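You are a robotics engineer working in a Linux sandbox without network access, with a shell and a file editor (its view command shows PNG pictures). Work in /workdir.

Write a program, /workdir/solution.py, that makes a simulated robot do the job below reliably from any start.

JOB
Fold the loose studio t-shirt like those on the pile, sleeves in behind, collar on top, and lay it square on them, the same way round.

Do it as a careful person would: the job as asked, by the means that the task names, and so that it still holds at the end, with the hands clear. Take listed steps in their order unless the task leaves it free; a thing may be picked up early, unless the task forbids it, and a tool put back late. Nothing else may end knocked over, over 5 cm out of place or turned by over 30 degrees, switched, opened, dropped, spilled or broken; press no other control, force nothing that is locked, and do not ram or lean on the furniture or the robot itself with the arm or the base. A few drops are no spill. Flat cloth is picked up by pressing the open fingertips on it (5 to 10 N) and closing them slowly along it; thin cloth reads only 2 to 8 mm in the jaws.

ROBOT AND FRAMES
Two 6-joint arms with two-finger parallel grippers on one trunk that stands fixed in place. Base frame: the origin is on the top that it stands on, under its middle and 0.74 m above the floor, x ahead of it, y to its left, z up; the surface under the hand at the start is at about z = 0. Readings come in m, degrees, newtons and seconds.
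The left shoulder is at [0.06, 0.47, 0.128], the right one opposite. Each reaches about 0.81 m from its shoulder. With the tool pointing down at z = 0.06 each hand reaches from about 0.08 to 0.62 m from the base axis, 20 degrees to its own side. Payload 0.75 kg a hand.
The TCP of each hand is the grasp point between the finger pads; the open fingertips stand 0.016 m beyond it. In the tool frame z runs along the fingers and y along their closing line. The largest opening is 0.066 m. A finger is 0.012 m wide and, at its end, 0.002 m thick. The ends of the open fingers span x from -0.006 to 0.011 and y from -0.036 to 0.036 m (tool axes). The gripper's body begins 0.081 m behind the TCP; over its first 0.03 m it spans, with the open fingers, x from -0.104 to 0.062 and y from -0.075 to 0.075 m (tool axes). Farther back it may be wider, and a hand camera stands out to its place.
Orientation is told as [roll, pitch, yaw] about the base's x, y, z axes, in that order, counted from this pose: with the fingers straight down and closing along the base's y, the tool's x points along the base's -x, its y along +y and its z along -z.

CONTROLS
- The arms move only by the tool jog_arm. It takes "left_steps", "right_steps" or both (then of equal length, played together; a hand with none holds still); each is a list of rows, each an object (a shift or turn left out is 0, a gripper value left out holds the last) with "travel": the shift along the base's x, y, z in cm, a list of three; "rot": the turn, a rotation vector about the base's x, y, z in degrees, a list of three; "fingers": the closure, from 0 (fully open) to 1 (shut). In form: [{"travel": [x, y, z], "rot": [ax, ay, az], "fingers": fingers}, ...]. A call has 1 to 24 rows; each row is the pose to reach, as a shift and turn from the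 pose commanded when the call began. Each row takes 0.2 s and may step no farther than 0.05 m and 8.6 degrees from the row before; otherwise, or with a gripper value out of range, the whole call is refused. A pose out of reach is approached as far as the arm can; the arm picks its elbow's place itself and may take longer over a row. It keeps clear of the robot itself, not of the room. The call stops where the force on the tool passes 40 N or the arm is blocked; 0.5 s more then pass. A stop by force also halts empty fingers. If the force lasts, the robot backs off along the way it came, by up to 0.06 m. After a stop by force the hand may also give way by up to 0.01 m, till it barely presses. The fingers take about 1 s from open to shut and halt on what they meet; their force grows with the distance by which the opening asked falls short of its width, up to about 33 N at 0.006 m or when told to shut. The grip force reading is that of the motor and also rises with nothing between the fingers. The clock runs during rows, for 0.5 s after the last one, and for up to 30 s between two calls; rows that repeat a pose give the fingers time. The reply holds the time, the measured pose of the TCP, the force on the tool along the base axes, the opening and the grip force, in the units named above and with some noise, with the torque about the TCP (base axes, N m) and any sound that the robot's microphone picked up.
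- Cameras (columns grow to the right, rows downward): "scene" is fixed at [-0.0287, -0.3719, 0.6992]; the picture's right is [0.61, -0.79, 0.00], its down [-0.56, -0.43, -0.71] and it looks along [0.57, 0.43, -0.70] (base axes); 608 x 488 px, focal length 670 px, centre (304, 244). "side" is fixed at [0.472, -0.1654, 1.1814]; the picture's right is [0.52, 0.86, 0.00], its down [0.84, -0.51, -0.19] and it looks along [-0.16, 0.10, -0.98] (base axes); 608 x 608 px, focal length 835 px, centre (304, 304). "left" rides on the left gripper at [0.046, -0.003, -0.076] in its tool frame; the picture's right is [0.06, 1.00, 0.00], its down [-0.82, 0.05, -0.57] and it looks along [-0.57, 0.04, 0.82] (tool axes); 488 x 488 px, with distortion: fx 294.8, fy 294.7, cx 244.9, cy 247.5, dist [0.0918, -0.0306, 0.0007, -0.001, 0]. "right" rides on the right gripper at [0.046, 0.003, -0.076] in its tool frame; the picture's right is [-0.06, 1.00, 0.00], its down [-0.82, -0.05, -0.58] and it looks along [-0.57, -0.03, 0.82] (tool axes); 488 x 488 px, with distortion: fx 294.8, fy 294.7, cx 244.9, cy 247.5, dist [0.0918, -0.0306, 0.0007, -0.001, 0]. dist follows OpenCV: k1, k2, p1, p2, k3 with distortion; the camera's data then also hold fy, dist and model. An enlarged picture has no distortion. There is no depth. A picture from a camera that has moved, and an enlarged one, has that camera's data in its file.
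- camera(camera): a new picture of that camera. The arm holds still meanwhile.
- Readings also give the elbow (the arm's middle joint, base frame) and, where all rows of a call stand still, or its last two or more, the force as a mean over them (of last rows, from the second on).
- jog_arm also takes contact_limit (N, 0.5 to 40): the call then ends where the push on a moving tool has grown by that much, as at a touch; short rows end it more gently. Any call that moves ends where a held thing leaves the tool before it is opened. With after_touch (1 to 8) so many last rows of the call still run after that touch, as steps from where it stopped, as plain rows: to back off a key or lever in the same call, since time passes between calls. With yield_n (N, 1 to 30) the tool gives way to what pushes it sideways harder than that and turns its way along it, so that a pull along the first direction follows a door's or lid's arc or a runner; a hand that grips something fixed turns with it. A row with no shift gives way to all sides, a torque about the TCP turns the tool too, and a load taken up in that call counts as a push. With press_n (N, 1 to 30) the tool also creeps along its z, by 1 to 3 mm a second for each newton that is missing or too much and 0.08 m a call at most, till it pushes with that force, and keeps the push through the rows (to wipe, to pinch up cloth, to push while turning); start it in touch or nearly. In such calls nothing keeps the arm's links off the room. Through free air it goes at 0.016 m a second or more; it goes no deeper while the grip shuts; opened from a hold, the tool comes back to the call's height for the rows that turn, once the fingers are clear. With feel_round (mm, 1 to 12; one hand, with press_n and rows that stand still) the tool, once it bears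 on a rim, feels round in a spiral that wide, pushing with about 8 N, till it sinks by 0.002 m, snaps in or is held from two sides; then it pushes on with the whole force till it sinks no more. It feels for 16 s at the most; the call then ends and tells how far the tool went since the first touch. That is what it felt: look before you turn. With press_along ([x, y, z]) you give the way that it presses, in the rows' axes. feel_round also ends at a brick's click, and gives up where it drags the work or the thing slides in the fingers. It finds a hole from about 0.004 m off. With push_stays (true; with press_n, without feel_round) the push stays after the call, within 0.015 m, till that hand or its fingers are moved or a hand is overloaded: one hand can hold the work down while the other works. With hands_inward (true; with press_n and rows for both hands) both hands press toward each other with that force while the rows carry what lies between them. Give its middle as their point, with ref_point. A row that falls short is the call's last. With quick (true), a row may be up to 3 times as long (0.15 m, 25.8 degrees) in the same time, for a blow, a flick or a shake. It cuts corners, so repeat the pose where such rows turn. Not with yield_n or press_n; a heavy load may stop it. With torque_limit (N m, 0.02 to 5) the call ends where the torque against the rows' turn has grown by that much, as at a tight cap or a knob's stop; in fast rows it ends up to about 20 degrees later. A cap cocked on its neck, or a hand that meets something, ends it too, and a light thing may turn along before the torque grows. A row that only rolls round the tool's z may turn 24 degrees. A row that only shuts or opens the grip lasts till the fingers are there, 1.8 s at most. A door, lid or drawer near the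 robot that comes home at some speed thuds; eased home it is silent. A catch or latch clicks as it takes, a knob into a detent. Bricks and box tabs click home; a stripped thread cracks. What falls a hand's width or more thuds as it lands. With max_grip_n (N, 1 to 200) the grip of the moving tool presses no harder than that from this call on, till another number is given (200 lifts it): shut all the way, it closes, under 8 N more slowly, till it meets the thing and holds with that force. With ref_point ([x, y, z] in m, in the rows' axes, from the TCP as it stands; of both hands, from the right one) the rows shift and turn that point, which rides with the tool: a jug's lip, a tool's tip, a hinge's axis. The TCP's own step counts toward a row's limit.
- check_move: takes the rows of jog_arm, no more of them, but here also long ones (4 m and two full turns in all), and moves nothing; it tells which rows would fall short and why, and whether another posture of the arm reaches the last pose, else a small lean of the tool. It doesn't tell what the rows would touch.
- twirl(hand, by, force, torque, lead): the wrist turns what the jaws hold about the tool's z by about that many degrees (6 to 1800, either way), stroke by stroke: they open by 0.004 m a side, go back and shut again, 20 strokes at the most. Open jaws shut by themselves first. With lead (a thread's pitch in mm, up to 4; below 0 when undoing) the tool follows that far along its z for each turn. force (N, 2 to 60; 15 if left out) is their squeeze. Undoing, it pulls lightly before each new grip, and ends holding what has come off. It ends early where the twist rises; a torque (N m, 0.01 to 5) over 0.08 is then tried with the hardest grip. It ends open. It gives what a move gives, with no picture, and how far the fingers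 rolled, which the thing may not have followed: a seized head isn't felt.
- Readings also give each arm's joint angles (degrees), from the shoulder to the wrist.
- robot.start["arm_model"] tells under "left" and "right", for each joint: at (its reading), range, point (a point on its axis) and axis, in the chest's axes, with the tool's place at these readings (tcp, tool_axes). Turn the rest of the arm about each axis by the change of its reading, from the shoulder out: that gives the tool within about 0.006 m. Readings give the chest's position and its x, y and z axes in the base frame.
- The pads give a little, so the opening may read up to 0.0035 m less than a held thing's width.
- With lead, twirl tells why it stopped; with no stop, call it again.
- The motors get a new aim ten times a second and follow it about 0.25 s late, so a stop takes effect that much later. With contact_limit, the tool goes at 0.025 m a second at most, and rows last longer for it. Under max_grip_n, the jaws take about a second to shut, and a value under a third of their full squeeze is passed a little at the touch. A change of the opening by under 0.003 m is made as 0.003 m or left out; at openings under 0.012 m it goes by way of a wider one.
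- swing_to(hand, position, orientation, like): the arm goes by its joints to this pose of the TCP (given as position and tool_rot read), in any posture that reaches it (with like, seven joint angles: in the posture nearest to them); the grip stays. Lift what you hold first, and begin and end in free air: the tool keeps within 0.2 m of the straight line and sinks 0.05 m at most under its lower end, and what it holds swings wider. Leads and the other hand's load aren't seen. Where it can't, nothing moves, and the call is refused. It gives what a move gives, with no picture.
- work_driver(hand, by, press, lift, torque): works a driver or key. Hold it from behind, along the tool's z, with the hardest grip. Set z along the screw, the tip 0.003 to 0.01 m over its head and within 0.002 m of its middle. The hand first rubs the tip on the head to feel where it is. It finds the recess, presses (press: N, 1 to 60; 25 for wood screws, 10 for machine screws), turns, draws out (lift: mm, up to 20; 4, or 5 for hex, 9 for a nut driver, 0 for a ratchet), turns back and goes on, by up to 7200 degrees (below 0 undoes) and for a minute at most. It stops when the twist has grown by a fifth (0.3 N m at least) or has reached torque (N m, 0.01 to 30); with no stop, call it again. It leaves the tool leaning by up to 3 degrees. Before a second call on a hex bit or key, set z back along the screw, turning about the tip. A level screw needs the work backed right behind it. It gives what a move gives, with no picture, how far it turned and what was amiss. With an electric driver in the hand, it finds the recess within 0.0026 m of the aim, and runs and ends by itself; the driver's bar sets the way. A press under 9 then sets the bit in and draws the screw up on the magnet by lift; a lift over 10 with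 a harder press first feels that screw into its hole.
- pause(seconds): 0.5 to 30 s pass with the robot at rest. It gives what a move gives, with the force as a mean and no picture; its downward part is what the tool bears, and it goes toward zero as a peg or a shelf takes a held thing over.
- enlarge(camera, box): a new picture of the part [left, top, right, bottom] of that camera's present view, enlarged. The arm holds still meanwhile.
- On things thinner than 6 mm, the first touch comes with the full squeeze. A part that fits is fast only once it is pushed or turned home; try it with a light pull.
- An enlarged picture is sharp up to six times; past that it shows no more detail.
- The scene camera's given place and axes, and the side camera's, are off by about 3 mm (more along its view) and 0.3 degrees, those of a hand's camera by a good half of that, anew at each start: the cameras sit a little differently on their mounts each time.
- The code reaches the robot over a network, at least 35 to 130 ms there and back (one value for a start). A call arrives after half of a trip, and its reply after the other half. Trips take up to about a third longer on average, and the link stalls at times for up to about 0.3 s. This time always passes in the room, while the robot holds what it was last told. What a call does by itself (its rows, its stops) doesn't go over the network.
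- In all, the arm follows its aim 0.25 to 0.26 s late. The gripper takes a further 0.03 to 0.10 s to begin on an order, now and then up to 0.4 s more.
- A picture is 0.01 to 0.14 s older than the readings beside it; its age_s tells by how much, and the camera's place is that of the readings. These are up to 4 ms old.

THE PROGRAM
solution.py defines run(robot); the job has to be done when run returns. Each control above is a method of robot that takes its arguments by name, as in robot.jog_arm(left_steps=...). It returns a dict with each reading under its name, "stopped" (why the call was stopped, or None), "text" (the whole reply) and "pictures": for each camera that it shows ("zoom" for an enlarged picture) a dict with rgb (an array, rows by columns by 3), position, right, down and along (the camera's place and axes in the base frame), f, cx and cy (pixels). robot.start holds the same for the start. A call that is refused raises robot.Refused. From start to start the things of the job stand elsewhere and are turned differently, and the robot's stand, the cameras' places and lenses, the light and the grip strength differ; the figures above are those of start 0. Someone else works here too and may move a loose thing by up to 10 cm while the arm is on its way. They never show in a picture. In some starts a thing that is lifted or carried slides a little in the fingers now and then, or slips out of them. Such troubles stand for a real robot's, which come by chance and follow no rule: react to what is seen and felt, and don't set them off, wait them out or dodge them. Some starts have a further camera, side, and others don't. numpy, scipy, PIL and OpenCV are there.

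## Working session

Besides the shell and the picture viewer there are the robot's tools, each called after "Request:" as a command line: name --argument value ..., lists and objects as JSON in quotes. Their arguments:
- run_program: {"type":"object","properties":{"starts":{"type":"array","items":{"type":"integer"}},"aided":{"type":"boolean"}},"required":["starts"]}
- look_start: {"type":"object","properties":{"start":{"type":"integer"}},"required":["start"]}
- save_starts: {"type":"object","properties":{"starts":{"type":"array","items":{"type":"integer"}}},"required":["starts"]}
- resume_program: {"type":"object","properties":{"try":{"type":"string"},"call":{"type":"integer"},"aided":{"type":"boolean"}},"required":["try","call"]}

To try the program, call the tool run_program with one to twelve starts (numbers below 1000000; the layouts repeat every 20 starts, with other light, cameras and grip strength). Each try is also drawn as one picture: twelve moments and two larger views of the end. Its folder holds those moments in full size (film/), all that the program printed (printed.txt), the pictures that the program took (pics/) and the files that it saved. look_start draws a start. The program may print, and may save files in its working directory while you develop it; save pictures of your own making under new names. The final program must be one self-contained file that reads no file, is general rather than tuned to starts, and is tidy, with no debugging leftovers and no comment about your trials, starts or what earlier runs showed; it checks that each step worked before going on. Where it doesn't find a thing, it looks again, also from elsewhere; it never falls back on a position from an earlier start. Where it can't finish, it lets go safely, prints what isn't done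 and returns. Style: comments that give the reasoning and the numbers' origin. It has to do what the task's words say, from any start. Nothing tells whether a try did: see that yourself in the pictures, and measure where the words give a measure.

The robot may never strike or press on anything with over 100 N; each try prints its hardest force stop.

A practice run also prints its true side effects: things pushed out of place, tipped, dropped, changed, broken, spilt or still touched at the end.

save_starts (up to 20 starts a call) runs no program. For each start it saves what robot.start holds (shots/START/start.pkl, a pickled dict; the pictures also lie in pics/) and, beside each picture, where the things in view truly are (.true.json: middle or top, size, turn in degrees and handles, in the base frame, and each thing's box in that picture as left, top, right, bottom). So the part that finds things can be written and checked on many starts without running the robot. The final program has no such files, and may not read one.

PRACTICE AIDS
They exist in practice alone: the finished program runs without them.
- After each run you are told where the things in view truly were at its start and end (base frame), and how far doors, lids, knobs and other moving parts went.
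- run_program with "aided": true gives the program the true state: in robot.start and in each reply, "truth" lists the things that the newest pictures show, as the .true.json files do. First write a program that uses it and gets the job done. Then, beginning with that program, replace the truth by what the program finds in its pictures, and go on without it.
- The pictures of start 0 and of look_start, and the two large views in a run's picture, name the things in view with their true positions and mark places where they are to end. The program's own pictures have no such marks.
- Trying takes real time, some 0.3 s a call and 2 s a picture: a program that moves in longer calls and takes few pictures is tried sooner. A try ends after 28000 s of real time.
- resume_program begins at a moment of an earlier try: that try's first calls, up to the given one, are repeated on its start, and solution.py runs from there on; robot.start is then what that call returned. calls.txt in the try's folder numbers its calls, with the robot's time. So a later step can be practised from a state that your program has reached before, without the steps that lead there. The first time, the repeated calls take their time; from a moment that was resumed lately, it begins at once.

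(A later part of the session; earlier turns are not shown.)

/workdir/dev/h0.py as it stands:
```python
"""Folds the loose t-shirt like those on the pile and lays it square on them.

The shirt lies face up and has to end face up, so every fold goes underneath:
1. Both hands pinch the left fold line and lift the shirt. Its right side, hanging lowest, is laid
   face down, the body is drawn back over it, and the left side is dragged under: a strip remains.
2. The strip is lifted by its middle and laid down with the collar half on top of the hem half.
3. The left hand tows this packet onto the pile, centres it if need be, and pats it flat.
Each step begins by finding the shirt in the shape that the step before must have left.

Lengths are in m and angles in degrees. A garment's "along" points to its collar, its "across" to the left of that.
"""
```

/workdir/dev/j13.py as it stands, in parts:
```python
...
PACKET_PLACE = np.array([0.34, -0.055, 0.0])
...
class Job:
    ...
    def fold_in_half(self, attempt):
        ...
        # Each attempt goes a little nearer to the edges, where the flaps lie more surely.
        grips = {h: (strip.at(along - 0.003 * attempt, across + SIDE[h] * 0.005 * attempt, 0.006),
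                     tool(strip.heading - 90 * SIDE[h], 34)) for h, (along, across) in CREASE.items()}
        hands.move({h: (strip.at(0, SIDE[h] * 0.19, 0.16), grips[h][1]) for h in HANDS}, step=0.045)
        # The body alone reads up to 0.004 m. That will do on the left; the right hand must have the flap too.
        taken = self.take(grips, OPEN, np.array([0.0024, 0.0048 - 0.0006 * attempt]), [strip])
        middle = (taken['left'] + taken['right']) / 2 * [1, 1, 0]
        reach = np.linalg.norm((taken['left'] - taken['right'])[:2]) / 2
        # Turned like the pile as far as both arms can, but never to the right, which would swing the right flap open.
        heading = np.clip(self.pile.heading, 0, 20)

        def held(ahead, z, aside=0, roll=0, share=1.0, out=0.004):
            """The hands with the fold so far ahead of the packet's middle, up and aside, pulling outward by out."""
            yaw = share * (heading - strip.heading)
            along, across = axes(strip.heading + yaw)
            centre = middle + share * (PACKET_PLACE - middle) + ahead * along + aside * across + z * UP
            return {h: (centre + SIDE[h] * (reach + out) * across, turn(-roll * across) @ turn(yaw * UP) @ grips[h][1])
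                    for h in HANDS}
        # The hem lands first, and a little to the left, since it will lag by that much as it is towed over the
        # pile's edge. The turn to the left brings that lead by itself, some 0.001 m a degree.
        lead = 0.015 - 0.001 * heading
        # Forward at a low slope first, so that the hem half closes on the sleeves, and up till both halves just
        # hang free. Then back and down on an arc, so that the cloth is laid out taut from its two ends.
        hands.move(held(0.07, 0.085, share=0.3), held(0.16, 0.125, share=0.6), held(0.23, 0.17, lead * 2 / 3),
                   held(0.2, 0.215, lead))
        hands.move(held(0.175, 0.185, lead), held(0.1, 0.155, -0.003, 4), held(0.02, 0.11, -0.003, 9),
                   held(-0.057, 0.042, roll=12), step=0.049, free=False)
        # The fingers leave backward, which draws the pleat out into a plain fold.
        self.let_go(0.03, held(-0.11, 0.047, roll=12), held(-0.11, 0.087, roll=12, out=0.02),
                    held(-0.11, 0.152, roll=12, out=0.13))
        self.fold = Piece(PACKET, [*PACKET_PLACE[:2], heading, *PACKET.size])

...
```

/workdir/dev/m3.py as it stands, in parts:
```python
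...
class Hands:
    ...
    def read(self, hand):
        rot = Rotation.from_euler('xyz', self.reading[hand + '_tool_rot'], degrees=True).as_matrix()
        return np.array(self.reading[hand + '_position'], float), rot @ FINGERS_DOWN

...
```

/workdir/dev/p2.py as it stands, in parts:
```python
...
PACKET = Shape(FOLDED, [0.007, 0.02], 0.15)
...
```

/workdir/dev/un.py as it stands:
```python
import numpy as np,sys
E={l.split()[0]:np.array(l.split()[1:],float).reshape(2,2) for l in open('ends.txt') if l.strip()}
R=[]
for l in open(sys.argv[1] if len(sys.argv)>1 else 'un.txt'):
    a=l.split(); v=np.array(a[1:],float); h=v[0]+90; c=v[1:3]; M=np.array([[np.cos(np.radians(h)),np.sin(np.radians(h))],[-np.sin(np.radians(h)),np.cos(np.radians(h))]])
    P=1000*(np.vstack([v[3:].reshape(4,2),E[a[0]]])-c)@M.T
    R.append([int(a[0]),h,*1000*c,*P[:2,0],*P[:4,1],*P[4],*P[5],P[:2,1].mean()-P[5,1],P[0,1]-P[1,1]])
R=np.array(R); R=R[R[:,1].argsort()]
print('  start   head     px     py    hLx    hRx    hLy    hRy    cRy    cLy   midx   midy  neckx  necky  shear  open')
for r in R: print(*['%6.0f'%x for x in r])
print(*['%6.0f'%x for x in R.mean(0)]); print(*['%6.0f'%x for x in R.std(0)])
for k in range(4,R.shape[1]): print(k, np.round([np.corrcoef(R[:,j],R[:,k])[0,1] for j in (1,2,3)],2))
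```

Request:
run_program --starts '[8004,8030,8051,8072,8096,8100,8122,8146,8167,8193,8215,8237]'

```text
start 8004: the program ran to its end; ended at 126 s after 84 calls; force stops 0; side effects: none; picture: runs/081_start8004/film.png
truly, at the start (base frame, m): blue studio t-shirt middle [0.379, -0.144, 0.002], its own corners (two of the hem, then the upper outer ends) [[0.163, -0.008, 0.002], [0.185, -0.309, 0.002], [0.496, -0.366, 0.003], [0.463, 0.093, 0.003]], the middle of its top edge [0.558, -0.13, 0.002], 100% lying open; folded blue t-shirt middle [0.168, 0.162, 0.03], turned -70.0 degrees; folded blue t-shirt middle [0.175, 0.161, 0.01], turned -73.0 degrees
truly, at the end (base frame, m): blue studio t-shirt middle [0.157, 0.17, 0.052], its own corners (two of the hem, then the upper outer ends) [[0.235, 0.262, 0.042], [0.277, 0.17, 0.051], [0.139, 0.222, 0.056], [0.203, 0.149, 0.054]], the middle of its top edge [0.237, 0.2, 0.051], 28% lying open; folded blue t-shirt middle [0.168, 0.162, 0.03], turned -70.0 degrees; folded blue t-shirt middle [0.175, 0.161, 0.01], turned -73.0 degrees

start 8030: the program ran to its end; ended at 160 s after 106 calls; force stops 0; side effects: none; picture: runs/081_start8030/film.png
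truly, at the start (base frame, m): blue studio t-shirt middle [0.42, -0.146, 0.002], its own corners (two of the hem, then the upper outer ends) [[0.193, -0.032, 0.002], [0.242, -0.328, 0.002], [0.557, -0.357, 0.003], [0.481, 0.097, 0.003]], the middle of its top edge [0.597, -0.116, 0.002], 100% lying open; folded blue t-shirt middle [0.24, 0.257, 0.03], turned -55.0 degrees; folded blue t-shirt middle [0.247, 0.251, 0.01], turned -58.0 degrees
truly, at the end (base frame, m): blue studio t-shirt middle [0.237, 0.25, 0.051], its own corners (two of the hem, then the upper outer ends) [[0.257, 0.387, 0.036], [0.344, 0.297, 0.049], [0.21, 0.296, 0.054], [0.284, 0.237, 0.054]], the middle of its top edge [0.308, 0.292, 0.048], 29% lying open; folded blue t-shirt middle [0.24, 0.257, 0.03], turned -55.0 degrees; folded blue t-shirt middle [0.247, 0.251, 0.01], turned -58.0 degrees

start 8051: the program ran to its end; ended at 148 s after 106 calls; force stops 0; side effects: none; picture: runs/081_start8051/film.png
truly, at the start (base frame, m): blue studio t-shirt middle [0.427, -0.15, 0.002], its own corners (two of the hem, then the upper outer ends) [[0.212, -0.014, 0.002], [0.233, -0.314, 0.003], [0.544, -0.372, 0.003], [0.512, 0.087, 0.003]], the middle of its top edge [0.607, -0.137, 0.002], 100% lying open; folded blue t-shirt middle [0.325, 0.23, 0.03], turned -65.0 degrees; folded blue t-shirt middle [0.332, 0.229, 0.01], turned -67.0 degrees
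truly, at the end (base frame, m): blue studio t-shirt middle [0.31, 0.223, 0.052], its own corners (two of the hem, then the upper outer ends) [[0.391, 0.296, 0.049], [0.425, 0.238, 0.05], [0.285, 0.279, 0.054], [0.361, 0.194, 0.055]], the middle of its top edge [0.388, 0.259, 0.047], 27% lying open; folded blue t-shirt middle [0.325, 0.23, 0.03], turned -65.0 degrees; folded blue t-shirt middle [0.332, 0.229, 0.01], turned -67.0 degrees

start 8072: the program ran to its end; ended at 151 s after 104 calls; force stops 0; side effects: none; picture: runs/081_start8072/film.png
truly, at the start (base frame, m): blue studio t-shirt middle [0.37, -0.194, 0.002], its own corners (two of the hem, then the upper outer ends) [[0.149, -0.068, 0.002], [0.183, -0.368, 0.002], [0.496, -0.411, 0.003], [0.444, 0.046, 0.003]], the middle of its top edge [0.549, -0.174, 0.002], 100% lying open; folded blue t-shirt middle [0.264, 0.213, 0.03], turned -59.0 degrees; folded blue t-shirt middle [0.271, 0.21, 0.01], turned -62.0 degrees
truly, at the end (base frame, m): blue studio t-shirt middle [0.253, 0.212, 0.052], its own corners (two of the hem, then the upper outer ends) [[0.281, 0.344, 0.047], [0.369, 0.22, 0.05], [0.239, 0.261, 0.053], [0.293, 0.178, 0.056]], the middle of its top edge [0.341, 0.243, 0.047], 29% lying open; folded blue t-shirt middle [0.264, 0.214, 0.03], turned -60.0 degrees; folded blue t-shirt middle [0.271, 0.21, 0.01], turned -62.0 degrees

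start 8096: the program ran to its end; ended at 132 s after 84 calls; force stops 0; side effects: none; picture: runs/081_start8096/film.png
truly, at the start (base frame, m): blue studio t-shirt middle [0.35, -0.132, 0.002], its own corners (two of the hem, then the upper outer ends) [[0.133, 0.002, 0.002], [0.158, -0.298, 0.002], [0.469, -0.353, 0.003], [0.432, 0.106, 0.003]], the middle of its top edge [0.529, -0.117, 0.002], 100% lying open; folded blue t-shirt middle [0.325, 0.286, 0.03], turned -68.0 degrees; folded blue t-shirt middle [0.332, 0.287, 0.01], turned -70.0 degrees
truly, at the end (base frame, m): blue studio t-shirt middle [0.322, 0.285, 0.052], its own corners (two of the hem, then the upper outer ends) [[0.397, 0.369, 0.052], [0.438, 0.275, 0.046], [0.299, 0.339, 0.058], [0.373, 0.268, 0.054]], the middle of its top edge [0.398, 0.34, 0.046], 28% lying open; folded blue t-shirt middle [0.325, 0.286, 0.03], turned -68.0 degrees; folded blue t-shirt middle [0.332, 0.287, 0.01], turned -70.0 degrees

start 8100: the program ran to its end; ended at 158 s after 106 calls; force stops 0; side effects: none; picture: runs/081_start8100/film.png
truly, at the start (base frame, m): blue studio t-shirt middle [0.431, -0.164, 0.002], its own corners (two of the hem, then the upper outer ends) [[0.192, -0.079, 0.002], [0.279, -0.367, 0.002], [0.595, -0.355, 0.003], [0.462, 0.086, 0.003]], the middle of its top edge [0.604, -0.112, 0.002], 100% lying open; folded blue t-shirt middle [0.231, 0.238, 0.03], turned -111.0 degrees; folded blue t-shirt middle [0.231, 0.229, 0.01], turned -114.0 degrees
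truly, at the end (base frame, m): blue studio t-shirt middle [0.225, 0.239, 0.053], its own corners (two of the hem, then the upper outer ends) [[0.326, 0.216, 0.06], [0.311, 0.169, 0.051], [0.256, 0.293, 0.056], [0.232, 0.185, 0.054]], the middle of its top edge [0.308, 0.205, 0.067], 27% lying open; folded blue t-shirt middle [0.231, 0.238, 0.03], turned -111.0 degrees; folded blue t-shirt middle [0.231, 0.229, 0.01], turned -114.0 degrees

start 8122: the program ran to its end; ended at 123 s after 84 calls; force stops 0; side effects: none; picture: runs/081_start8122/film.png
truly, at the start (base frame, m): blue studio t-shirt middle [0.302, -0.11, 0.002], its own corners (two of the hem, then the upper outer ends) [[0.106, 0.053, 0.002], [0.088, -0.248, 0.002], [0.388, -0.346, 0.003], [0.417, 0.113, 0.003]], the middle of its top edge [0.482, -0.121, 0.002], 100% lying open; folded blue t-shirt middle [0.308, 0.332, 0.03], turned -111.0 degrees; folded blue t-shirt middle [0.307, 0.323, 0.01], turned -113.0 degrees
truly, at the end (base frame, m): blue studio t-shirt middle [0.298, 0.334, 0.053], its own corners (two of the hem, then the upper outer ends) [[0.403, 0.321, 0.062], [0.374, 0.249, 0.052], [0.344, 0.339, 0.048], [0.312, 0.289, 0.063]], the middle of its top edge [0.387, 0.31, 0.063], 29% lying open; folded blue t-shirt middle [0.308, 0.332, 0.03], turned -111.0 degrees; folded blue t-shirt middle [0.307, 0.323, 0.01], turned -113.0 degrees; measuring jug middle [0.488, -0.72, 0.243], turned -90.0 degrees

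start 8146: the program ran to its end; ended at 134 s after 84 calls; force stops 0; side effects: none; picture: runs/081_start8146/film.png
truly, at the start (base frame, m): blue studio t-shirt middle [0.32, -0.099, 0.002], its own corners (two of the hem, then the upper outer ends) [[0.107, 0.04, 0.002], [0.124, -0.261, 0.003], [0.434, -0.323, 0.003], [0.407, 0.137, 0.003]], the middle of its top edge [0.5, -0.088, 0.002], 100% lying open; folded blue t-shirt middle [0.148, 0.265, 0.03], turned -81.0 degrees; folded blue t-shirt middle [0.155, 0.263, 0.01], turned -84.0 degrees
truly, at the end (base frame, m): blue studio t-shirt middle [0.142, 0.279, 0.052], its own corners (two of the hem, then the upper outer ends) [[0.241, 0.344, 0.049], [0.254, 0.251, 0.051], [0.154, 0.33, 0.053], [0.182, 0.245, 0.054]], the middle of its top edge [0.231, 0.275, 0.049], 27% lying open; folded blue t-shirt middle [0.148, 0.265, 0.03], turned -81.0 degrees; folded blue t-shirt middle [0.155, 0.263, 0.01], turned -84.0 degrees

start 8167: the program ran to its end; ended at 156 s after 106 calls; force stops 0; side effects: none; picture: runs/081_start8167/film.png
truly, at the start (base frame, m): blue studio t-shirt middle [0.412, -0.194, 0.002], its own corners (two of the hem, then the upper outer ends) [[0.19, -0.07, 0.002], [0.227, -0.369, 0.002], [0.54, -0.41, 0.003], [0.483, 0.046, 0.003]], the middle of its top edge [0.591, -0.172, 0.002], 100% lying open; folded blue t-shirt middle [0.419, 0.239, 0.03], turned -92.0 degrees; folded blue t-shirt middle [0.425, 0.232, 0.01], turned -95.0 degrees
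truly, at the end (base frame, m): blue studio t-shirt middle [0.412, 0.243, 0.051], its own corners (two of the hem, then the upper outer ends) [[0.522, 0.28, 0.049], [0.517, 0.188, 0.051], [0.444, 0.269, 0.048], [0.436, 0.19, 0.056]], the middle of its top edge [0.501, 0.238, 0.047], 28% lying open; folded blue t-shirt middle [0.419, 0.243, 0.03], turned -93.0 degrees; folded blue t-shirt middle [0.425, 0.233, 0.01], turned -95.0 degrees

start 8193: the program ran to its end; ended at 154 s after 106 calls; force stops 0; side effects: none; picture: runs/081_start8193/film.png
truly, at the start (base frame, m): blue studio t-shirt middle [0.398, -0.153, 0.002], its own corners (two of the hem, then the upper outer ends) [[0.187, -0.01, 0.002], [0.199, -0.311, 0.002], [0.507, -0.379, 0.003], [0.49, 0.081, 0.003]], the middle of its top edge [0.578, -0.146, 0.002], 100% lying open; folded blue t-shirt middle [0.223, 0.242, 0.03], turned -113.0 degrees; folded blue t-shirt middle [0.222, 0.233, 0.01], turned -116.0 degrees
truly, at the end (base frame, m): blue studio t-shirt middle [0.211, 0.246, 0.052], its own corners (two of the hem, then the upper outer ends) [[0.321, 0.232, 0.06], [0.288, 0.161, 0.054], [0.236, 0.303, 0.058], [0.226, 0.197, 0.055]], the middle of its top edge [0.296, 0.226, 0.059], 29% lying open; folded blue t-shirt middle [0.223, 0.242, 0.03], turned -113.0 degrees; folded blue t-shirt middle [0.222, 0.233, 0.01], turned -116.0 degrees

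start 8215: the program ran to its end; ended at 130 s after 84 calls; force stops 0; side effects: none; picture: runs/081_start8215/film.png
truly, at the start (base frame, m): blue studio t-shirt middle [0.349, -0.095, 0.002], its own corners (two of the hem, then the upper outer ends) [[0.143, 0.054, 0.002], [0.145, -0.247, 0.002], [0.452, -0.324, 0.003], [0.448, 0.136, 0.003]], the middle of its top edge [0.529, -0.093, 0.002], 100% lying open; folded blue t-shirt middle [0.355, 0.353, 0.03], turned -117.0 degrees; folded blue t-shirt middle [0.352, 0.344, 0.01], turned -119.0 degrees
truly, at the end (base frame, m): blue studio t-shirt middle [0.34, 0.36, 0.053], its own corners (two of the hem, then the upper outer ends) [[0.445, 0.342, 0.047], [0.42, 0.273, 0.052], [0.368, 0.406, 0.062], [0.344, 0.317, 0.054]], the middle of its top edge [0.41, 0.322, 0.049], 28% lying open; folded blue t-shirt middle [0.355, 0.353, 0.03], turned -117.0 degrees; folded blue t-shirt middle [0.352, 0.344, 0.01], turned -119.0 degrees

start 8237: the program ran to its end; ended at 129 s after 84 calls; force stops 0; side effects: none; picture: runs/081_start8237/film.png
truly, at the start (base frame, m): blue studio t-shirt middle [0.423, -0.089, 0.002], its own corners (two of the hem, then the upper outer ends) [[0.201, 0.035, 0.002], [0.237, -0.263, 0.002], [0.551, -0.306, 0.003], [0.495, 0.151, 0.003]], the middle of its top edge [0.602, -0.068, 0.002], 100% lying open; folded blue t-shirt middle [0.307, 0.305, 0.03], turned -94.0 degrees; folded blue t-shirt middle [0.312, 0.298, 0.01], turned -96.0 degrees
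truly, at the end (base frame, m): blue studio t-shirt middle [0.292, 0.301, 0.053], its own corners (two of the hem, then the upper outer ends) [[0.404, 0.325, 0.054], [0.399, 0.249, 0.051], [0.302, 0.363, 0.053], [0.317, 0.251, 0.054]], the middle of its top edge [0.376, 0.292, 0.055], 27% lying open; folded blue t-shirt middle [0.307, 0.305, 0.03], turned -94.0 degrees; folded blue t-shirt middle [0.312, 0.298, 0.01], turned -96.0 degrees
```

```bash
cd /workdir/dev; cat >> ends.txt <<'E'
8004 0.157 0.17 0.237 0.2
8030 0.237 0.25 0.308 0.292
8051 0.31 0.223 0.388 0.259
8072 0.253 0.212 0.341 0.243
8096 0.322 0.285 0.398 0.34
8100 0.225 0.239 0.308 0.205
8122 0.298 0.334 0.387 0.31
8146 0.142 0.279 0.231 0.275
8167 0.412 0.243 0.501 0.238
8193 0.211 0.246 0.296 0.226
8215 0.34 0.36 0.41 0.322
8237 0.292 0.301 0.376 0.292
E
cat > un81.txt <<'E'
8004 -70 0.168 0.162 0.235 0.262 0.277 0.17 0.139 0.222 0.203 0.149
8030 -55 0.24 0.257 0.257 0.387 0.344 0.297 0.21 0.296 0.284 0.237
8051 -65 0.325 0.23 0.391 0.296 0.425 0.238 0.285 0.279 0.361 0.194
8072 -60 0.264 0.214 0.281 0.344 0.369 0.22 0.239 0.261 0.293 0.178
8096 -68 0.325 0.286 0.397 0.369 0.438 0.275 0.299 0.339 0.373 0.268
8100 -111 0.231 0.238 0.326 0.216 0.311 0.169 0.256 0.293 0.232 0.185
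8122 -111 0.308 0.332 0.403 0.321 0.374 0.249 0.344 0.339 0.312 0.289
8146 -81 0.148 0.265 0.241 0.344 0.254 0.251 0.154 0.33 0.182 0.245
8167 -93 0.419 0.243 0.522 0.28 0.517 0.188 0.444 0.269 0.436 0.19
8193 -113 0.223 0.242 0.321 0.232 0.288 0.161 0.236 0.303 0.226 0.197
8215 -117 0.355 0.353 0.445 0.342 0.42 0.273 0.368 0.406 0.344 0.317
8237 -94 0.307 0.305 0.404 0.325 0.399 0.249 0.302 0.363 0.317 0.251
E
python3 un.py un81.txt | head -16; cat ../runs/081_*/printed.txt; OMP_NUM_THREADS=1 python3 uv.py 081 8004,8030,8051,8072,8096,8100,8122,8146,8167,8193,8215,8237; cmp cand_081.py ../solution.py && echo same
```

```text
  start   head     px     py    hLx    hRx    hLy    hRy    cRy    cLy   midx   midy  neckx  necky  shear  open
  8215    -27    355    353     85     94     31    -42     53    -37    -17     -1     63     -3     -3     73
  8193    -23    223    242     94     91     29    -49     61    -40    -13     -1     73     14    -24     78
  8122    -21    308    332     93     91     24    -54     19    -39    -10     -2     82      8    -23     78
  8100    -21    231    238     97     99     14    -36     60    -49     -6     -1     84     -3     -8     49
  8237     -4    307    305     95     96     27    -49     58    -53    -15     -5     70     -8     -3     76
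  8167     -3    419    243    101    101     42    -50     27    -52     -7     -0     82     -1     -3     92
  8146      9    148    265    104    103     63    -30     63    -25     -4     15     84     -3     20     94
  8004     20    168    162     97    105     71    -30     66    -24     -8     11     78     12      9    101
  8096     22    325    286     98    101     50    -53     59    -35     -3      0     88     23    -24    103
  8051     25    325    230     88     94     32    -35     61    -48    -17     -0     69     -0     -1     67
  8072     30    264    214     80     94    104    -47     53    -46    -11      4     81    -13     42    151
  8030     35    240    257     88    108     97    -27     49    -42     -6     -4     76    -10     45    124
  8119      4    276    261     93     98     49    -42     53    -41    -10      1     77      1      2     90
    71     22     75     50      7      5     28      9     14      9      4      6      7     10     22     26
4 [-0.19 -0.2  -0.08]
8004 outline back/front/left/right [-91  98 105 -78] true middle, neck [[-8, 11], [78, 12]]
8030 outline back/front/left/right [-105   89  102  -90] true middle, neck [[-6, -4], [76, -10]]
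8051 outline back/front/left/right [-88  91  84 -82] true middle, neck [[-17, 0], [69, 0]]
8072 outline back/front/left/right [-97  85 101 -87] true middle, neck [[-10, 5], [81, -14]]
8096 outline back/front/left/right [-92  99  92 -90] true middle, neck [[-3, 0], [88, 23]]
8100 outline back/front/left/right [-88  98  85 -90] true middle, neck [[-6, -1], [84, -3]]
8122 outline back/front/left/right [ -96   91   90 -102] true middle, neck [[-10, -2], [82, 8]]
8146 outline back/front/left/right [-95  91  93 -81] true middle, neck [[-4, 15], [84, -3]]
8167 outline back/front/left/right [-96  96  95 -89] true middle, neck [[-7, 4], [82, 2]]
8193 outline back/front/left/right [ -90   88   87 -104] true middle, neck [[-13, -1], [73, 14]]
8215 outline back/front/left/right [-107   91   90  -96] true middle, neck [[-17, -1], [63, -3]]
8237 outline back/front/left/right [ -91   97   86 -100] true middle, neck [[-15, -5], [70, -8]]
same
```

View /workdir/view/m.png

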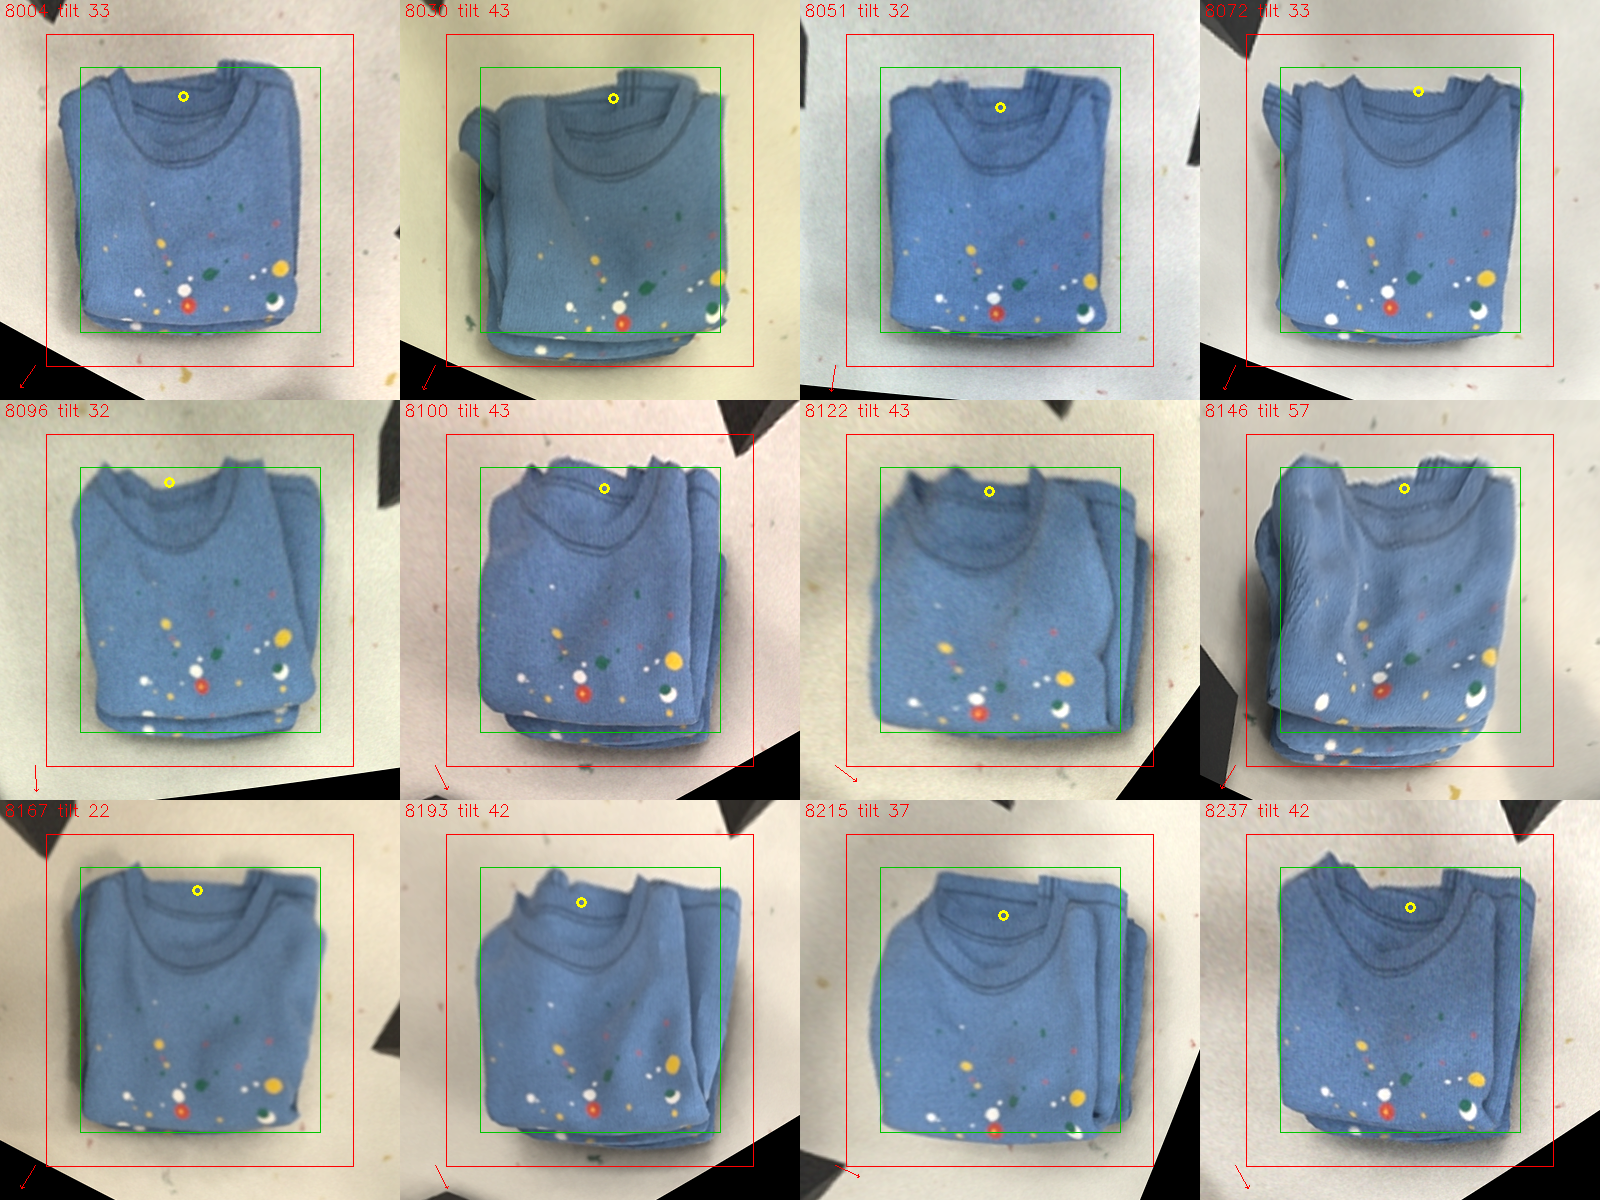

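```bash
cd /workdir/dev; cp cand_081.py final_081.py; python3 - <<'E'
s=open('j13.py').read()
def rep(a,b):
    global s
    assert s.count(a)==1,a; s=s.replace(a,b)
rep("""        # Turned like the pile as far as both arms can, but never to the right, which would swing the right flap open.
        heading = np.clip(self.pile.heading, 0, 20)
""","")
rep("""            yaw = share * (heading - strip.heading)
""","""            yaw = -share * strip.heading
""")
rep("""        # The hem lands first, and a little to the left, since it will lag by that much as it is towed over the
        # pile's edge. The turn to the left brings that lead by itself, some 0.001 m a degree.
        lead = 0.015 - 0.001 * heading
""","""        # The hem lands first, and a little to the left, since it will lag by that much as it is towed over the
        # pile's edge. Turning to the pile's heading is left to the tow: here it would swing a flap open.
        lead = 0.015
""")
rep("[*PACKET_PLACE[:2], heading, *PACKET.size]","[*PACKET_PLACE[:2], 0, *PACKET.size]")
open('j14.py','w').write(s)
E
./mk.sh h0.py m3.py p2.py j14.py dbg1.py; OMP_NUM_THREADS=1 timeout 300 python3 fake2.py 4 10 11 12 16 2>&1 | tail -12 | cut -c1-200; ./mk.sh h0.py m3.py p2.py j14.py; awk 'length>120' ../solution.py | wc -l; cp ../solution.py cand_082.py
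```

```text
built
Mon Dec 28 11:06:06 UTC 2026
4 105
   drawn [-0.012  0.038] 9
10 129
   drawn [-0.013  0.038] 4
11 127
   drawn [-0.011  0.054] 6
12 126
16 109
built
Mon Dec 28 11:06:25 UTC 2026
0
```

Request:
run_program --starts '[8010,8012,8024,8036,8031,8050,8052,8044,8056,8070,8092,8110]'

```text
start 8010: the program ran to its end; ended at 156 s after 106 calls; force stops 0; side effects: none; picture: runs/082_start8010/film.png
truly, at the start (base frame, m): blue studio t-shirt middle [0.42, -0.146, 0.002], its own corners (two of the hem, then the upper outer ends) [[0.193, -0.032, 0.002], [0.242, -0.328, 0.002], [0.557, -0.357, 0.003], [0.481, 0.097, 0.003]], the middle of its top edge [0.597, -0.116, 0.002], 100% lying open; folded blue t-shirt middle [0.24, 0.257, 0.03], turned -55.0 degrees; folded blue t-shirt middle [0.247, 0.251, 0.01], turned -58.0 degrees
truly, at the end (base frame, m): blue studio t-shirt middle [0.229, 0.256, 0.052], its own corners (two of the hem, then the upper outer ends) [[0.288, 0.355, 0.052], [0.349, 0.281, 0.048], [0.188, 0.305, 0.052], [0.284, 0.247, 0.055]], the middle of its top edge [0.29, 0.316, 0.047], 29% lying open; folded blue t-shirt middle [0.24, 0.257, 0.03], turned -55.0 degrees; folded blue t-shirt middle [0.247, 0.251, 0.01], turned -58.0 degrees

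start 8012: the program ran to its end; ended at 165 s after 104 calls; force stops 0; side effects: none; picture: runs/082_start8012/film.png
truly, at the start (base frame, m): blue studio t-shirt middle [0.37, -0.194, 0.002], its own corners (two of the hem, then the upper outer ends) [[0.149, -0.068, 0.002], [0.183, -0.368, 0.002], [0.496, -0.411, 0.003], [0.444, 0.046, 0.003]], the middle of its top edge [0.549, -0.174, 0.002], 100% lying open; folded blue t-shirt middle [0.264, 0.213, 0.03], turned -59.0 degrees; folded blue t-shirt middle [0.271, 0.21, 0.01], turned -62.0 degrees
truly, at the end (base frame, m): blue studio t-shirt middle [0.266, 0.207, 0.052], its own corners (two of the hem, then the upper outer ends) [[0.339, 0.276, 0.053], [0.384, 0.203, 0.049], [0.27, 0.247, 0.05], [0.318, 0.2, 0.054]], the middle of its top edge [0.338, 0.265, 0.05], 28% lying open; folded blue t-shirt middle [0.264, 0.213, 0.03], turned -59.0 degrees; folded blue t-shirt middle [0.271, 0.21, 0.01], turned -62.0 degrees

start 8024: the program ran to its end; ended at 123 s after 84 calls; force stops 0; side effects: none; picture: runs/082_start8024/film.png
truly, at the start (base frame, m): blue studio t-shirt middle [0.379, -0.144, 0.002], its own corners (two of the hem, then the upper outer ends) [[0.163, -0.008, 0.002], [0.185, -0.309, 0.002], [0.496, -0.366, 0.003], [0.463, 0.093, 0.003]], the middle of its top edge [0.558, -0.13, 0.002], 100% lying open; folded blue t-shirt middle [0.168, 0.162, 0.03], turned -70.0 degrees; folded blue t-shirt middle [0.175, 0.161, 0.01], turned -73.0 degrees
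truly, at the end (base frame, m): blue studio t-shirt middle [0.156, 0.164, 0.053], its own corners (two of the hem, then the upper outer ends) [[0.233, 0.262, 0.045], [0.27, 0.173, 0.051], [0.14, 0.216, 0.061], [0.19, 0.136, 0.061]], the middle of its top edge [0.235, 0.197, 0.055], 28% lying open; folded blue t-shirt middle [0.168, 0.162, 0.03], turned -70.0 degrees; folded blue t-shirt middle [0.175, 0.161, 0.01], turned -73.0 degrees

start 8036: the program ran to its end; ended at 133 s after 84 calls; force stops 0; side effects: none; picture: runs/082_start8036/film.png
truly, at the start (base frame, m): blue studio t-shirt middle [0.35, -0.132, 0.002], its own corners (two of the hem, then the upper outer ends) [[0.133, 0.002, 0.002], [0.158, -0.298, 0.002], [0.469, -0.353, 0.003], [0.432, 0.106, 0.003]], the middle of its top edge [0.529, -0.117, 0.002], 100% lying open; folded blue t-shirt middle [0.325, 0.286, 0.03], turned -68.0 degrees; folded blue t-shirt middle [0.332, 0.287, 0.01], turned -70.0 degrees
truly, at the end (base frame, m): blue studio t-shirt middle [0.313, 0.285, 0.054], its own corners (two of the hem, then the upper outer ends) [[0.394, 0.371, 0.058], [0.429, 0.297, 0.05], [0.299, 0.328, 0.065], [0.355, 0.253, 0.065]], the middle of its top edge [0.398, 0.308, 0.05], 26% lying open; folded blue t-shirt middle [0.325, 0.286, 0.03], turned -68.0 degrees; folded blue t-shirt middle [0.332, 0.287, 0.01], turned -70.0 degrees

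start 8031: the program ran to its end; ended at 150 s after 106 calls; force stops 0; side effects: none; picture: runs/082_start8031/film.png
truly, at the start (base frame, m): blue studio t-shirt middle [0.427, -0.15, 0.002], its own corners (two of the hem, then the upper outer ends) [[0.212, -0.014, 0.002], [0.233, -0.314, 0.003], [0.544, -0.372, 0.003], [0.512, 0.087, 0.003]], the middle of its top edge [0.607, -0.137, 0.002], 100% lying open; folded blue t-shirt middle [0.325, 0.23, 0.03], turned -65.0 degrees; folded blue t-shirt middle [0.332, 0.229, 0.01], turned -67.0 degrees
truly, at the end (base frame, m): blue studio t-shirt middle [0.317, 0.227, 0.054], its own corners (two of the hem, then the upper outer ends) [[0.39, 0.307, 0.053], [0.426, 0.249, 0.05], [0.305, 0.273, 0.07], [0.372, 0.195, 0.056]], the middle of its top edge [0.402, 0.254, 0.05], 25% lying open; folded blue t-shirt middle [0.325, 0.23, 0.03], turned -65.0 degrees; folded blue t-shirt middle [0.332, 0.229, 0.01], turned -67.0 degrees

start 8050: the program ran to its end; ended at 161 s after 106 calls; force stops 0; side effects: none; picture: runs/082_start8050/film.png
truly, at the start (base frame, m): blue studio t-shirt middle [0.42, -0.146, 0.002], its own corners (two of the hem, then the upper outer ends) [[0.193, -0.032, 0.002], [0.242, -0.328, 0.002], [0.557, -0.357, 0.003], [0.481, 0.097, 0.003]], the middle of its top edge [0.597, -0.116, 0.002], 100% lying open; folded blue t-shirt middle [0.24, 0.257, 0.03], turned -55.0 degrees; folded blue t-shirt middle [0.247, 0.251, 0.01], turned -58.0 degrees
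truly, at the end (base frame, m): blue studio t-shirt middle [0.229, 0.254, 0.051], its own corners (two of the hem, then the upper outer ends) [[0.298, 0.346, 0.052], [0.345, 0.293, 0.048], [0.196, 0.291, 0.052], [0.281, 0.236, 0.054]], the middle of its top edge [0.296, 0.303, 0.047], 28% lying open; folded blue t-shirt middle [0.24, 0.257, 0.03], turned -55.0 degrees; folded blue t-shirt middle [0.247, 0.251, 0.01], turned -58.0 degrees

start 8052: the program ran to its end; ended at 150 s after 104 calls; force stops 0; side effects: none; picture: runs/082_start8052/film.png
truly, at the start (base frame, m): blue studio t-shirt middle [0.37, -0.194, 0.002], its own corners (two of the hem, then the upper outer ends) [[0.149, -0.068, 0.002], [0.183, -0.368, 0.002], [0.496, -0.411, 0.003], [0.444, 0.046, 0.003]], the middle of its top edge [0.549, -0.174, 0.002], 100% lying open; folded blue t-shirt middle [0.264, 0.213, 0.03], turned -59.0 degrees; folded blue t-shirt middle [0.271, 0.21, 0.01], turned -62.0 degrees
truly, at the end (base frame, m): blue studio t-shirt middle [0.252, 0.208, 0.053], its own corners (two of the hem, then the upper outer ends) [[0.324, 0.298, 0.05], [0.362, 0.233, 0.052], [0.227, 0.254, 0.062], [0.295, 0.195, 0.068]], the middle of its top edge [0.32, 0.259, 0.048], 27% lying open; folded blue t-shirt middle [0.26, 0.222, 0.03], turned -60.0 degrees; folded blue t-shirt middle [0.27, 0.212, 0.01], turned -62.0 degrees

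start 8044: the program ran to its end; ended at 123 s after 84 calls; force stops 0; side effects: none; picture: runs/082_start8044/film.png
truly, at the start (base frame, m): blue studio t-shirt middle [0.379, -0.144, 0.002], its own corners (two of the hem, then the upper outer ends) [[0.163, -0.008, 0.002], [0.185, -0.309, 0.002], [0.496, -0.366, 0.003], [0.463, 0.093, 0.003]], the middle of its top edge [0.558, -0.13, 0.002], 100% lying open; folded blue t-shirt middle [0.168, 0.162, 0.03], turned -70.0 degrees; folded blue t-shirt middle [0.175, 0.161, 0.01], turned -73.0 degrees
truly, at the end (base frame, m): blue studio t-shirt middle [0.158, 0.161, 0.052], its own corners (two of the hem, then the upper outer ends) [[0.239, 0.231, 0.052], [0.274, 0.154, 0.051], [0.135, 0.223, 0.055], [0.206, 0.137, 0.054]], the middle of its top edge [0.23, 0.208, 0.057], 29% lying open; folded blue t-shirt middle [0.168, 0.162, 0.03], turned -70.0 degrees; folded blue t-shirt middle [0.175, 0.161, 0.01], turned -73.0 degrees

start 8056: the program ran to its end; ended at 128 s after 84 calls; force stops 0; side effects: none; picture: runs/082_start8056/film.png
truly, at the start (base frame, m): blue studio t-shirt middle [0.35, -0.132, 0.002], its own corners (two of the hem, then the upper outer ends) [[0.133, 0.002, 0.002], [0.158, -0.298, 0.002], [0.469, -0.353, 0.003], [0.432, 0.106, 0.003]], the middle of its top edge [0.529, -0.117, 0.002], 100% lying open; folded blue t-shirt middle [0.325, 0.286, 0.03], turned -68.0 degrees; folded blue t-shirt middle [0.332, 0.287, 0.01], turned -70.0 degrees
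truly, at the end (base frame, m): blue studio t-shirt middle [0.317, 0.287, 0.052], its own corners (two of the hem, then the upper outer ends) [[0.402, 0.371, 0.047], [0.432, 0.275, 0.048], [0.303, 0.343, 0.055], [0.363, 0.26, 0.054]], the middle of its top edge [0.4, 0.322, 0.048], 28% lying open; folded blue t-shirt middle [0.325, 0.286, 0.03], turned -68.0 degrees; folded blue t-shirt middle [0.332, 0.287, 0.01], turned -70.0 degrees

start 8070: the program ran to its end; ended at 156 s after 106 calls; force stops 0; side effects: none; picture: runs/082_start8070/film.png
truly, at the start (base frame, m): blue studio t-shirt middle [0.42, -0.146, 0.002], its own corners (two of the hem, then the upper outer ends) [[0.193, -0.032, 0.002], [0.242, -0.328, 0.002], [0.557, -0.357, 0.003], [0.481, 0.097, 0.003]], the middle of its top edge [0.597, -0.116, 0.002], 100% lying open; folded blue t-shirt middle [0.24, 0.257, 0.03], turned -55.0 degrees; folded blue t-shirt middle [0.247, 0.251, 0.01], turned -58.0 degrees
truly, at the end (base frame, m): blue studio t-shirt middle [0.229, 0.261, 0.051], its own corners (two of the hem, then the upper outer ends) [[0.285, 0.375, 0.038], [0.341, 0.284, 0.051], [0.201, 0.315, 0.055], [0.271, 0.235, 0.056]], the middle of its top edge [0.302, 0.307, 0.05], 29% lying open; folded blue t-shirt middle [0.24, 0.257, 0.03], turned -55.0 degrees; folded blue t-shirt middle [0.247, 0.251, 0.01], turned -58.0 degrees

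start 8092: the program ran to its end; ended at 150 s after 104 calls; force stops 0; side effects: none; picture: runs/082_start8092/film.png
truly, at the start (base frame, m): blue studio t-shirt middle [0.37, -0.194, 0.002], its own corners (two of the hem, then the upper outer ends) [[0.149, -0.068, 0.002], [0.183, -0.368, 0.002], [0.496, -0.411, 0.003], [0.444, 0.046, 0.003]], the middle of its top edge [0.549, -0.174, 0.002], 100% lying open; folded blue t-shirt middle [0.264, 0.213, 0.03], turned -59.0 degrees; folded blue t-shirt middle [0.271, 0.21, 0.01], turned -62.0 degrees
truly, at the end (base frame, m): blue studio t-shirt middle [0.257, 0.21, 0.051], its own corners (two of the hem, then the upper outer ends) [[0.328, 0.293, 0.057], [0.37, 0.221, 0.051], [0.235, 0.262, 0.055], [0.299, 0.208, 0.052]], the middle of its top edge [0.333, 0.259, 0.049], 29% lying open; folded blue t-shirt middle [0.264, 0.213, 0.03], turned -59.0 degrees; folded blue t-shirt middle [0.271, 0.21, 0.01], turned -62.0 degrees

start 8110: the program ran to its end; ended at 159 s after 106 calls; force stops 0; side effects: none; picture: runs/082_start8110/film.png
truly, at the start (base frame, m): blue studio t-shirt middle [0.42, -0.146, 0.002], its own corners (two of the hem, then the upper outer ends) [[0.193, -0.032, 0.002], [0.242, -0.328, 0.002], [0.557, -0.357, 0.003], [0.481, 0.097, 0.003]], the middle of its top edge [0.597, -0.116, 0.002], 100% lying open; folded blue t-shirt middle [0.24, 0.257, 0.03], turned -55.0 degrees; folded blue t-shirt middle [0.247, 0.251, 0.01], turned -58.0 degrees
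truly, at the end (base frame, m): blue studio t-shirt middle [0.234, 0.248, 0.052], its own corners (two of the hem, then the upper outer ends) [[0.297, 0.347, 0.053], [0.348, 0.265, 0.05], [0.197, 0.298, 0.054], [0.285, 0.232, 0.058]], the middle of its top edge [0.307, 0.307, 0.048], 29% lying open; folded blue t-shirt middle [0.24, 0.257, 0.03], turned -55.0 degrees; folded blue t-shirt middle [0.247, 0.251, 0.01], turned -58.0 degrees
```

```bash
cd /workdir/dev; cat >> ends.txt <<'E'
8010 0.229 0.256 0.29 0.316
8012 0.266 0.207 0.338 0.265
8024 0.156 0.164 0.235 0.197
8036 0.313 0.285 0.398 0.308
8031 0.317 0.227 0.402 0.254
8050 0.229 0.254 0.296 0.303
8052 0.252 0.208 0.32 0.259
8044 0.158 0.161 0.23 0.208
8056 0.317 0.287 0.4 0.322
8070 0.229 0.261 0.302 0.307
8092 0.257 0.21 0.333 0.259
8110 0.234 0.248 0.307 0.307
E
cat > un82.txt <<'E'
8010 -55 0.24 0.257 0.288 0.355 0.349 0.281 0.188 0.305 0.284 0.247
8012 -59 0.264 0.213 0.339 0.276 0.384 0.203 0.27 0.247 0.318 0.2
8024 -70 0.168 0.162 0.233 0.262 0.27 0.173 0.14 0.216 0.19 0.136
8036 -68 0.325 0.286 0.394 0.371 0.429 0.297 0.299 0.328 0.355 0.253
8031 -65 0.325 0.23 0.39 0.307 0.426 0.249 0.305 0.273 0.372 0.195
8050 -55 0.24 0.257 0.298 0.346 0.345 0.293 0.196 0.291 0.281 0.236
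8052 -60 0.26 0.222 0.324 0.298 0.362 0.233 0.227 0.254 0.295 0.195
8044 -70 0.168 0.162 0.239 0.231 0.274 0.154 0.135 0.223 0.206 0.137
8056 -68 0.325 0.286 0.402 0.371 0.432 0.275 0.303 0.343 0.363 0.26
8070 -55 0.24 0.257 0.285 0.375 0.341 0.284 0.201 0.315 0.271 0.235
8092 -59 0.264 0.213 0.328 0.293 0.37 0.221 0.235 0.262 0.299 0.208
8110 -55 0.24 0.257 0.297 0.347 0.348 0.265 0.197 0.298 0.285 0.232
E
python3 un.py un82.txt | head -15; cat ../runs/082_*/printed.txt; OMP_NUM_THREADS=1 python3 uv.py 082 8010,8012,8024,8036,8031,8050,8052,8044,8056,8070,8092,8110
```

```text
  start   head     px     py    hLx    hRx    hLy    hRy    cRy    cLy   midx   midy  neckx  necky  shear  open
  8024     20    168    162     95    100     72    -25     60    -32    -11      6     75     10     14     96
  8044     20    168    162     90     97     41    -44     69    -36    -10      2     74     22    -24     84
  8036     22    325    286     96    101     53    -29     49    -42    -12      4     76     -7     19     82
  8056     22    325    286    103     95     50    -50     61    -38     -7      4     83      5     -5    100
  8031     25    325    230     91    100     42    -25     47    -52     -9      1     80    -11     19     68
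  8052     30    260    222     93     94     34    -41     44    -41    -14     -8     70      2     -6     75
  8092     31    264    213     96     95     36    -48     57    -22     -8      1     83      4    -10     83
  8012     31    264    213     97     98     15    -70     26    -39     -1     -6     90      6    -34     86
  8050     35    240    257     99    107     40    -31     53    -41    -11      4     72      6     -1     70
  8010     35    240    257     96    103     53    -43     69    -33    -10      5     75     20    -15     96
  8070     35    240    257    105     98     71    -36     70    -36     -7     10     79      5     12    107
  8110     35    240    257     98     93     41    -55     58    -46    -10     -4     84      3    -10     96
  8049     28    255    234     97     98     46    -41     55    -38     -9      2     78      5     -3     87
    29      6     51     40      4      4     15     13     12      7      3      5      5      9     16     12
8010 outline back/front/left/right [-103   80   98  -85] true middle, neck [[-10, 5], [75, 20]]
8012 outline back/front/left/right [-95 103  84 -95] true middle, neck [[-1, -6], [90, 6]]
8024 outline back/front/left/right [-91  93  93 -76] true middle, neck [[-11, 6], [75, 10]]
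8036 outline back/front/left/right [-90  96  87 -79] true middle, neck [[-12, 4], [76, -7]]
8031 outline back/front/left/right [-91  94  83 -82] true middle, neck [[-9, 1], [80, -11]]
8050 outline back/front/left/right [-102   91   97  -88] true middle, neck [[-11, 4], [72, 6]]
8052 outline back/front/left/right [-97  89  94 -86] true middle, neck [[-13, 2], [72, 11]]
8044 outline back/front/left/right [-91  90  94 -86] true middle, neck [[-10, 2], [74, 22]]
8056 outline back/front/left/right [-91  92  92 -89] true middle, neck [[-7, 4], [83, 5]]
8070 outline back/front/left/right [-103   79   98  -83] true middle, neck [[-7, 10], [79, 5]]
8092 outline back/front/left/right [-97  93  96 -97] true middle, neck [[-8, 1], [83, 4]]
8110 outline back/front/left/right [-105   84   85  -98] true middle, neck [[-10, -4], [84, 3]]
```

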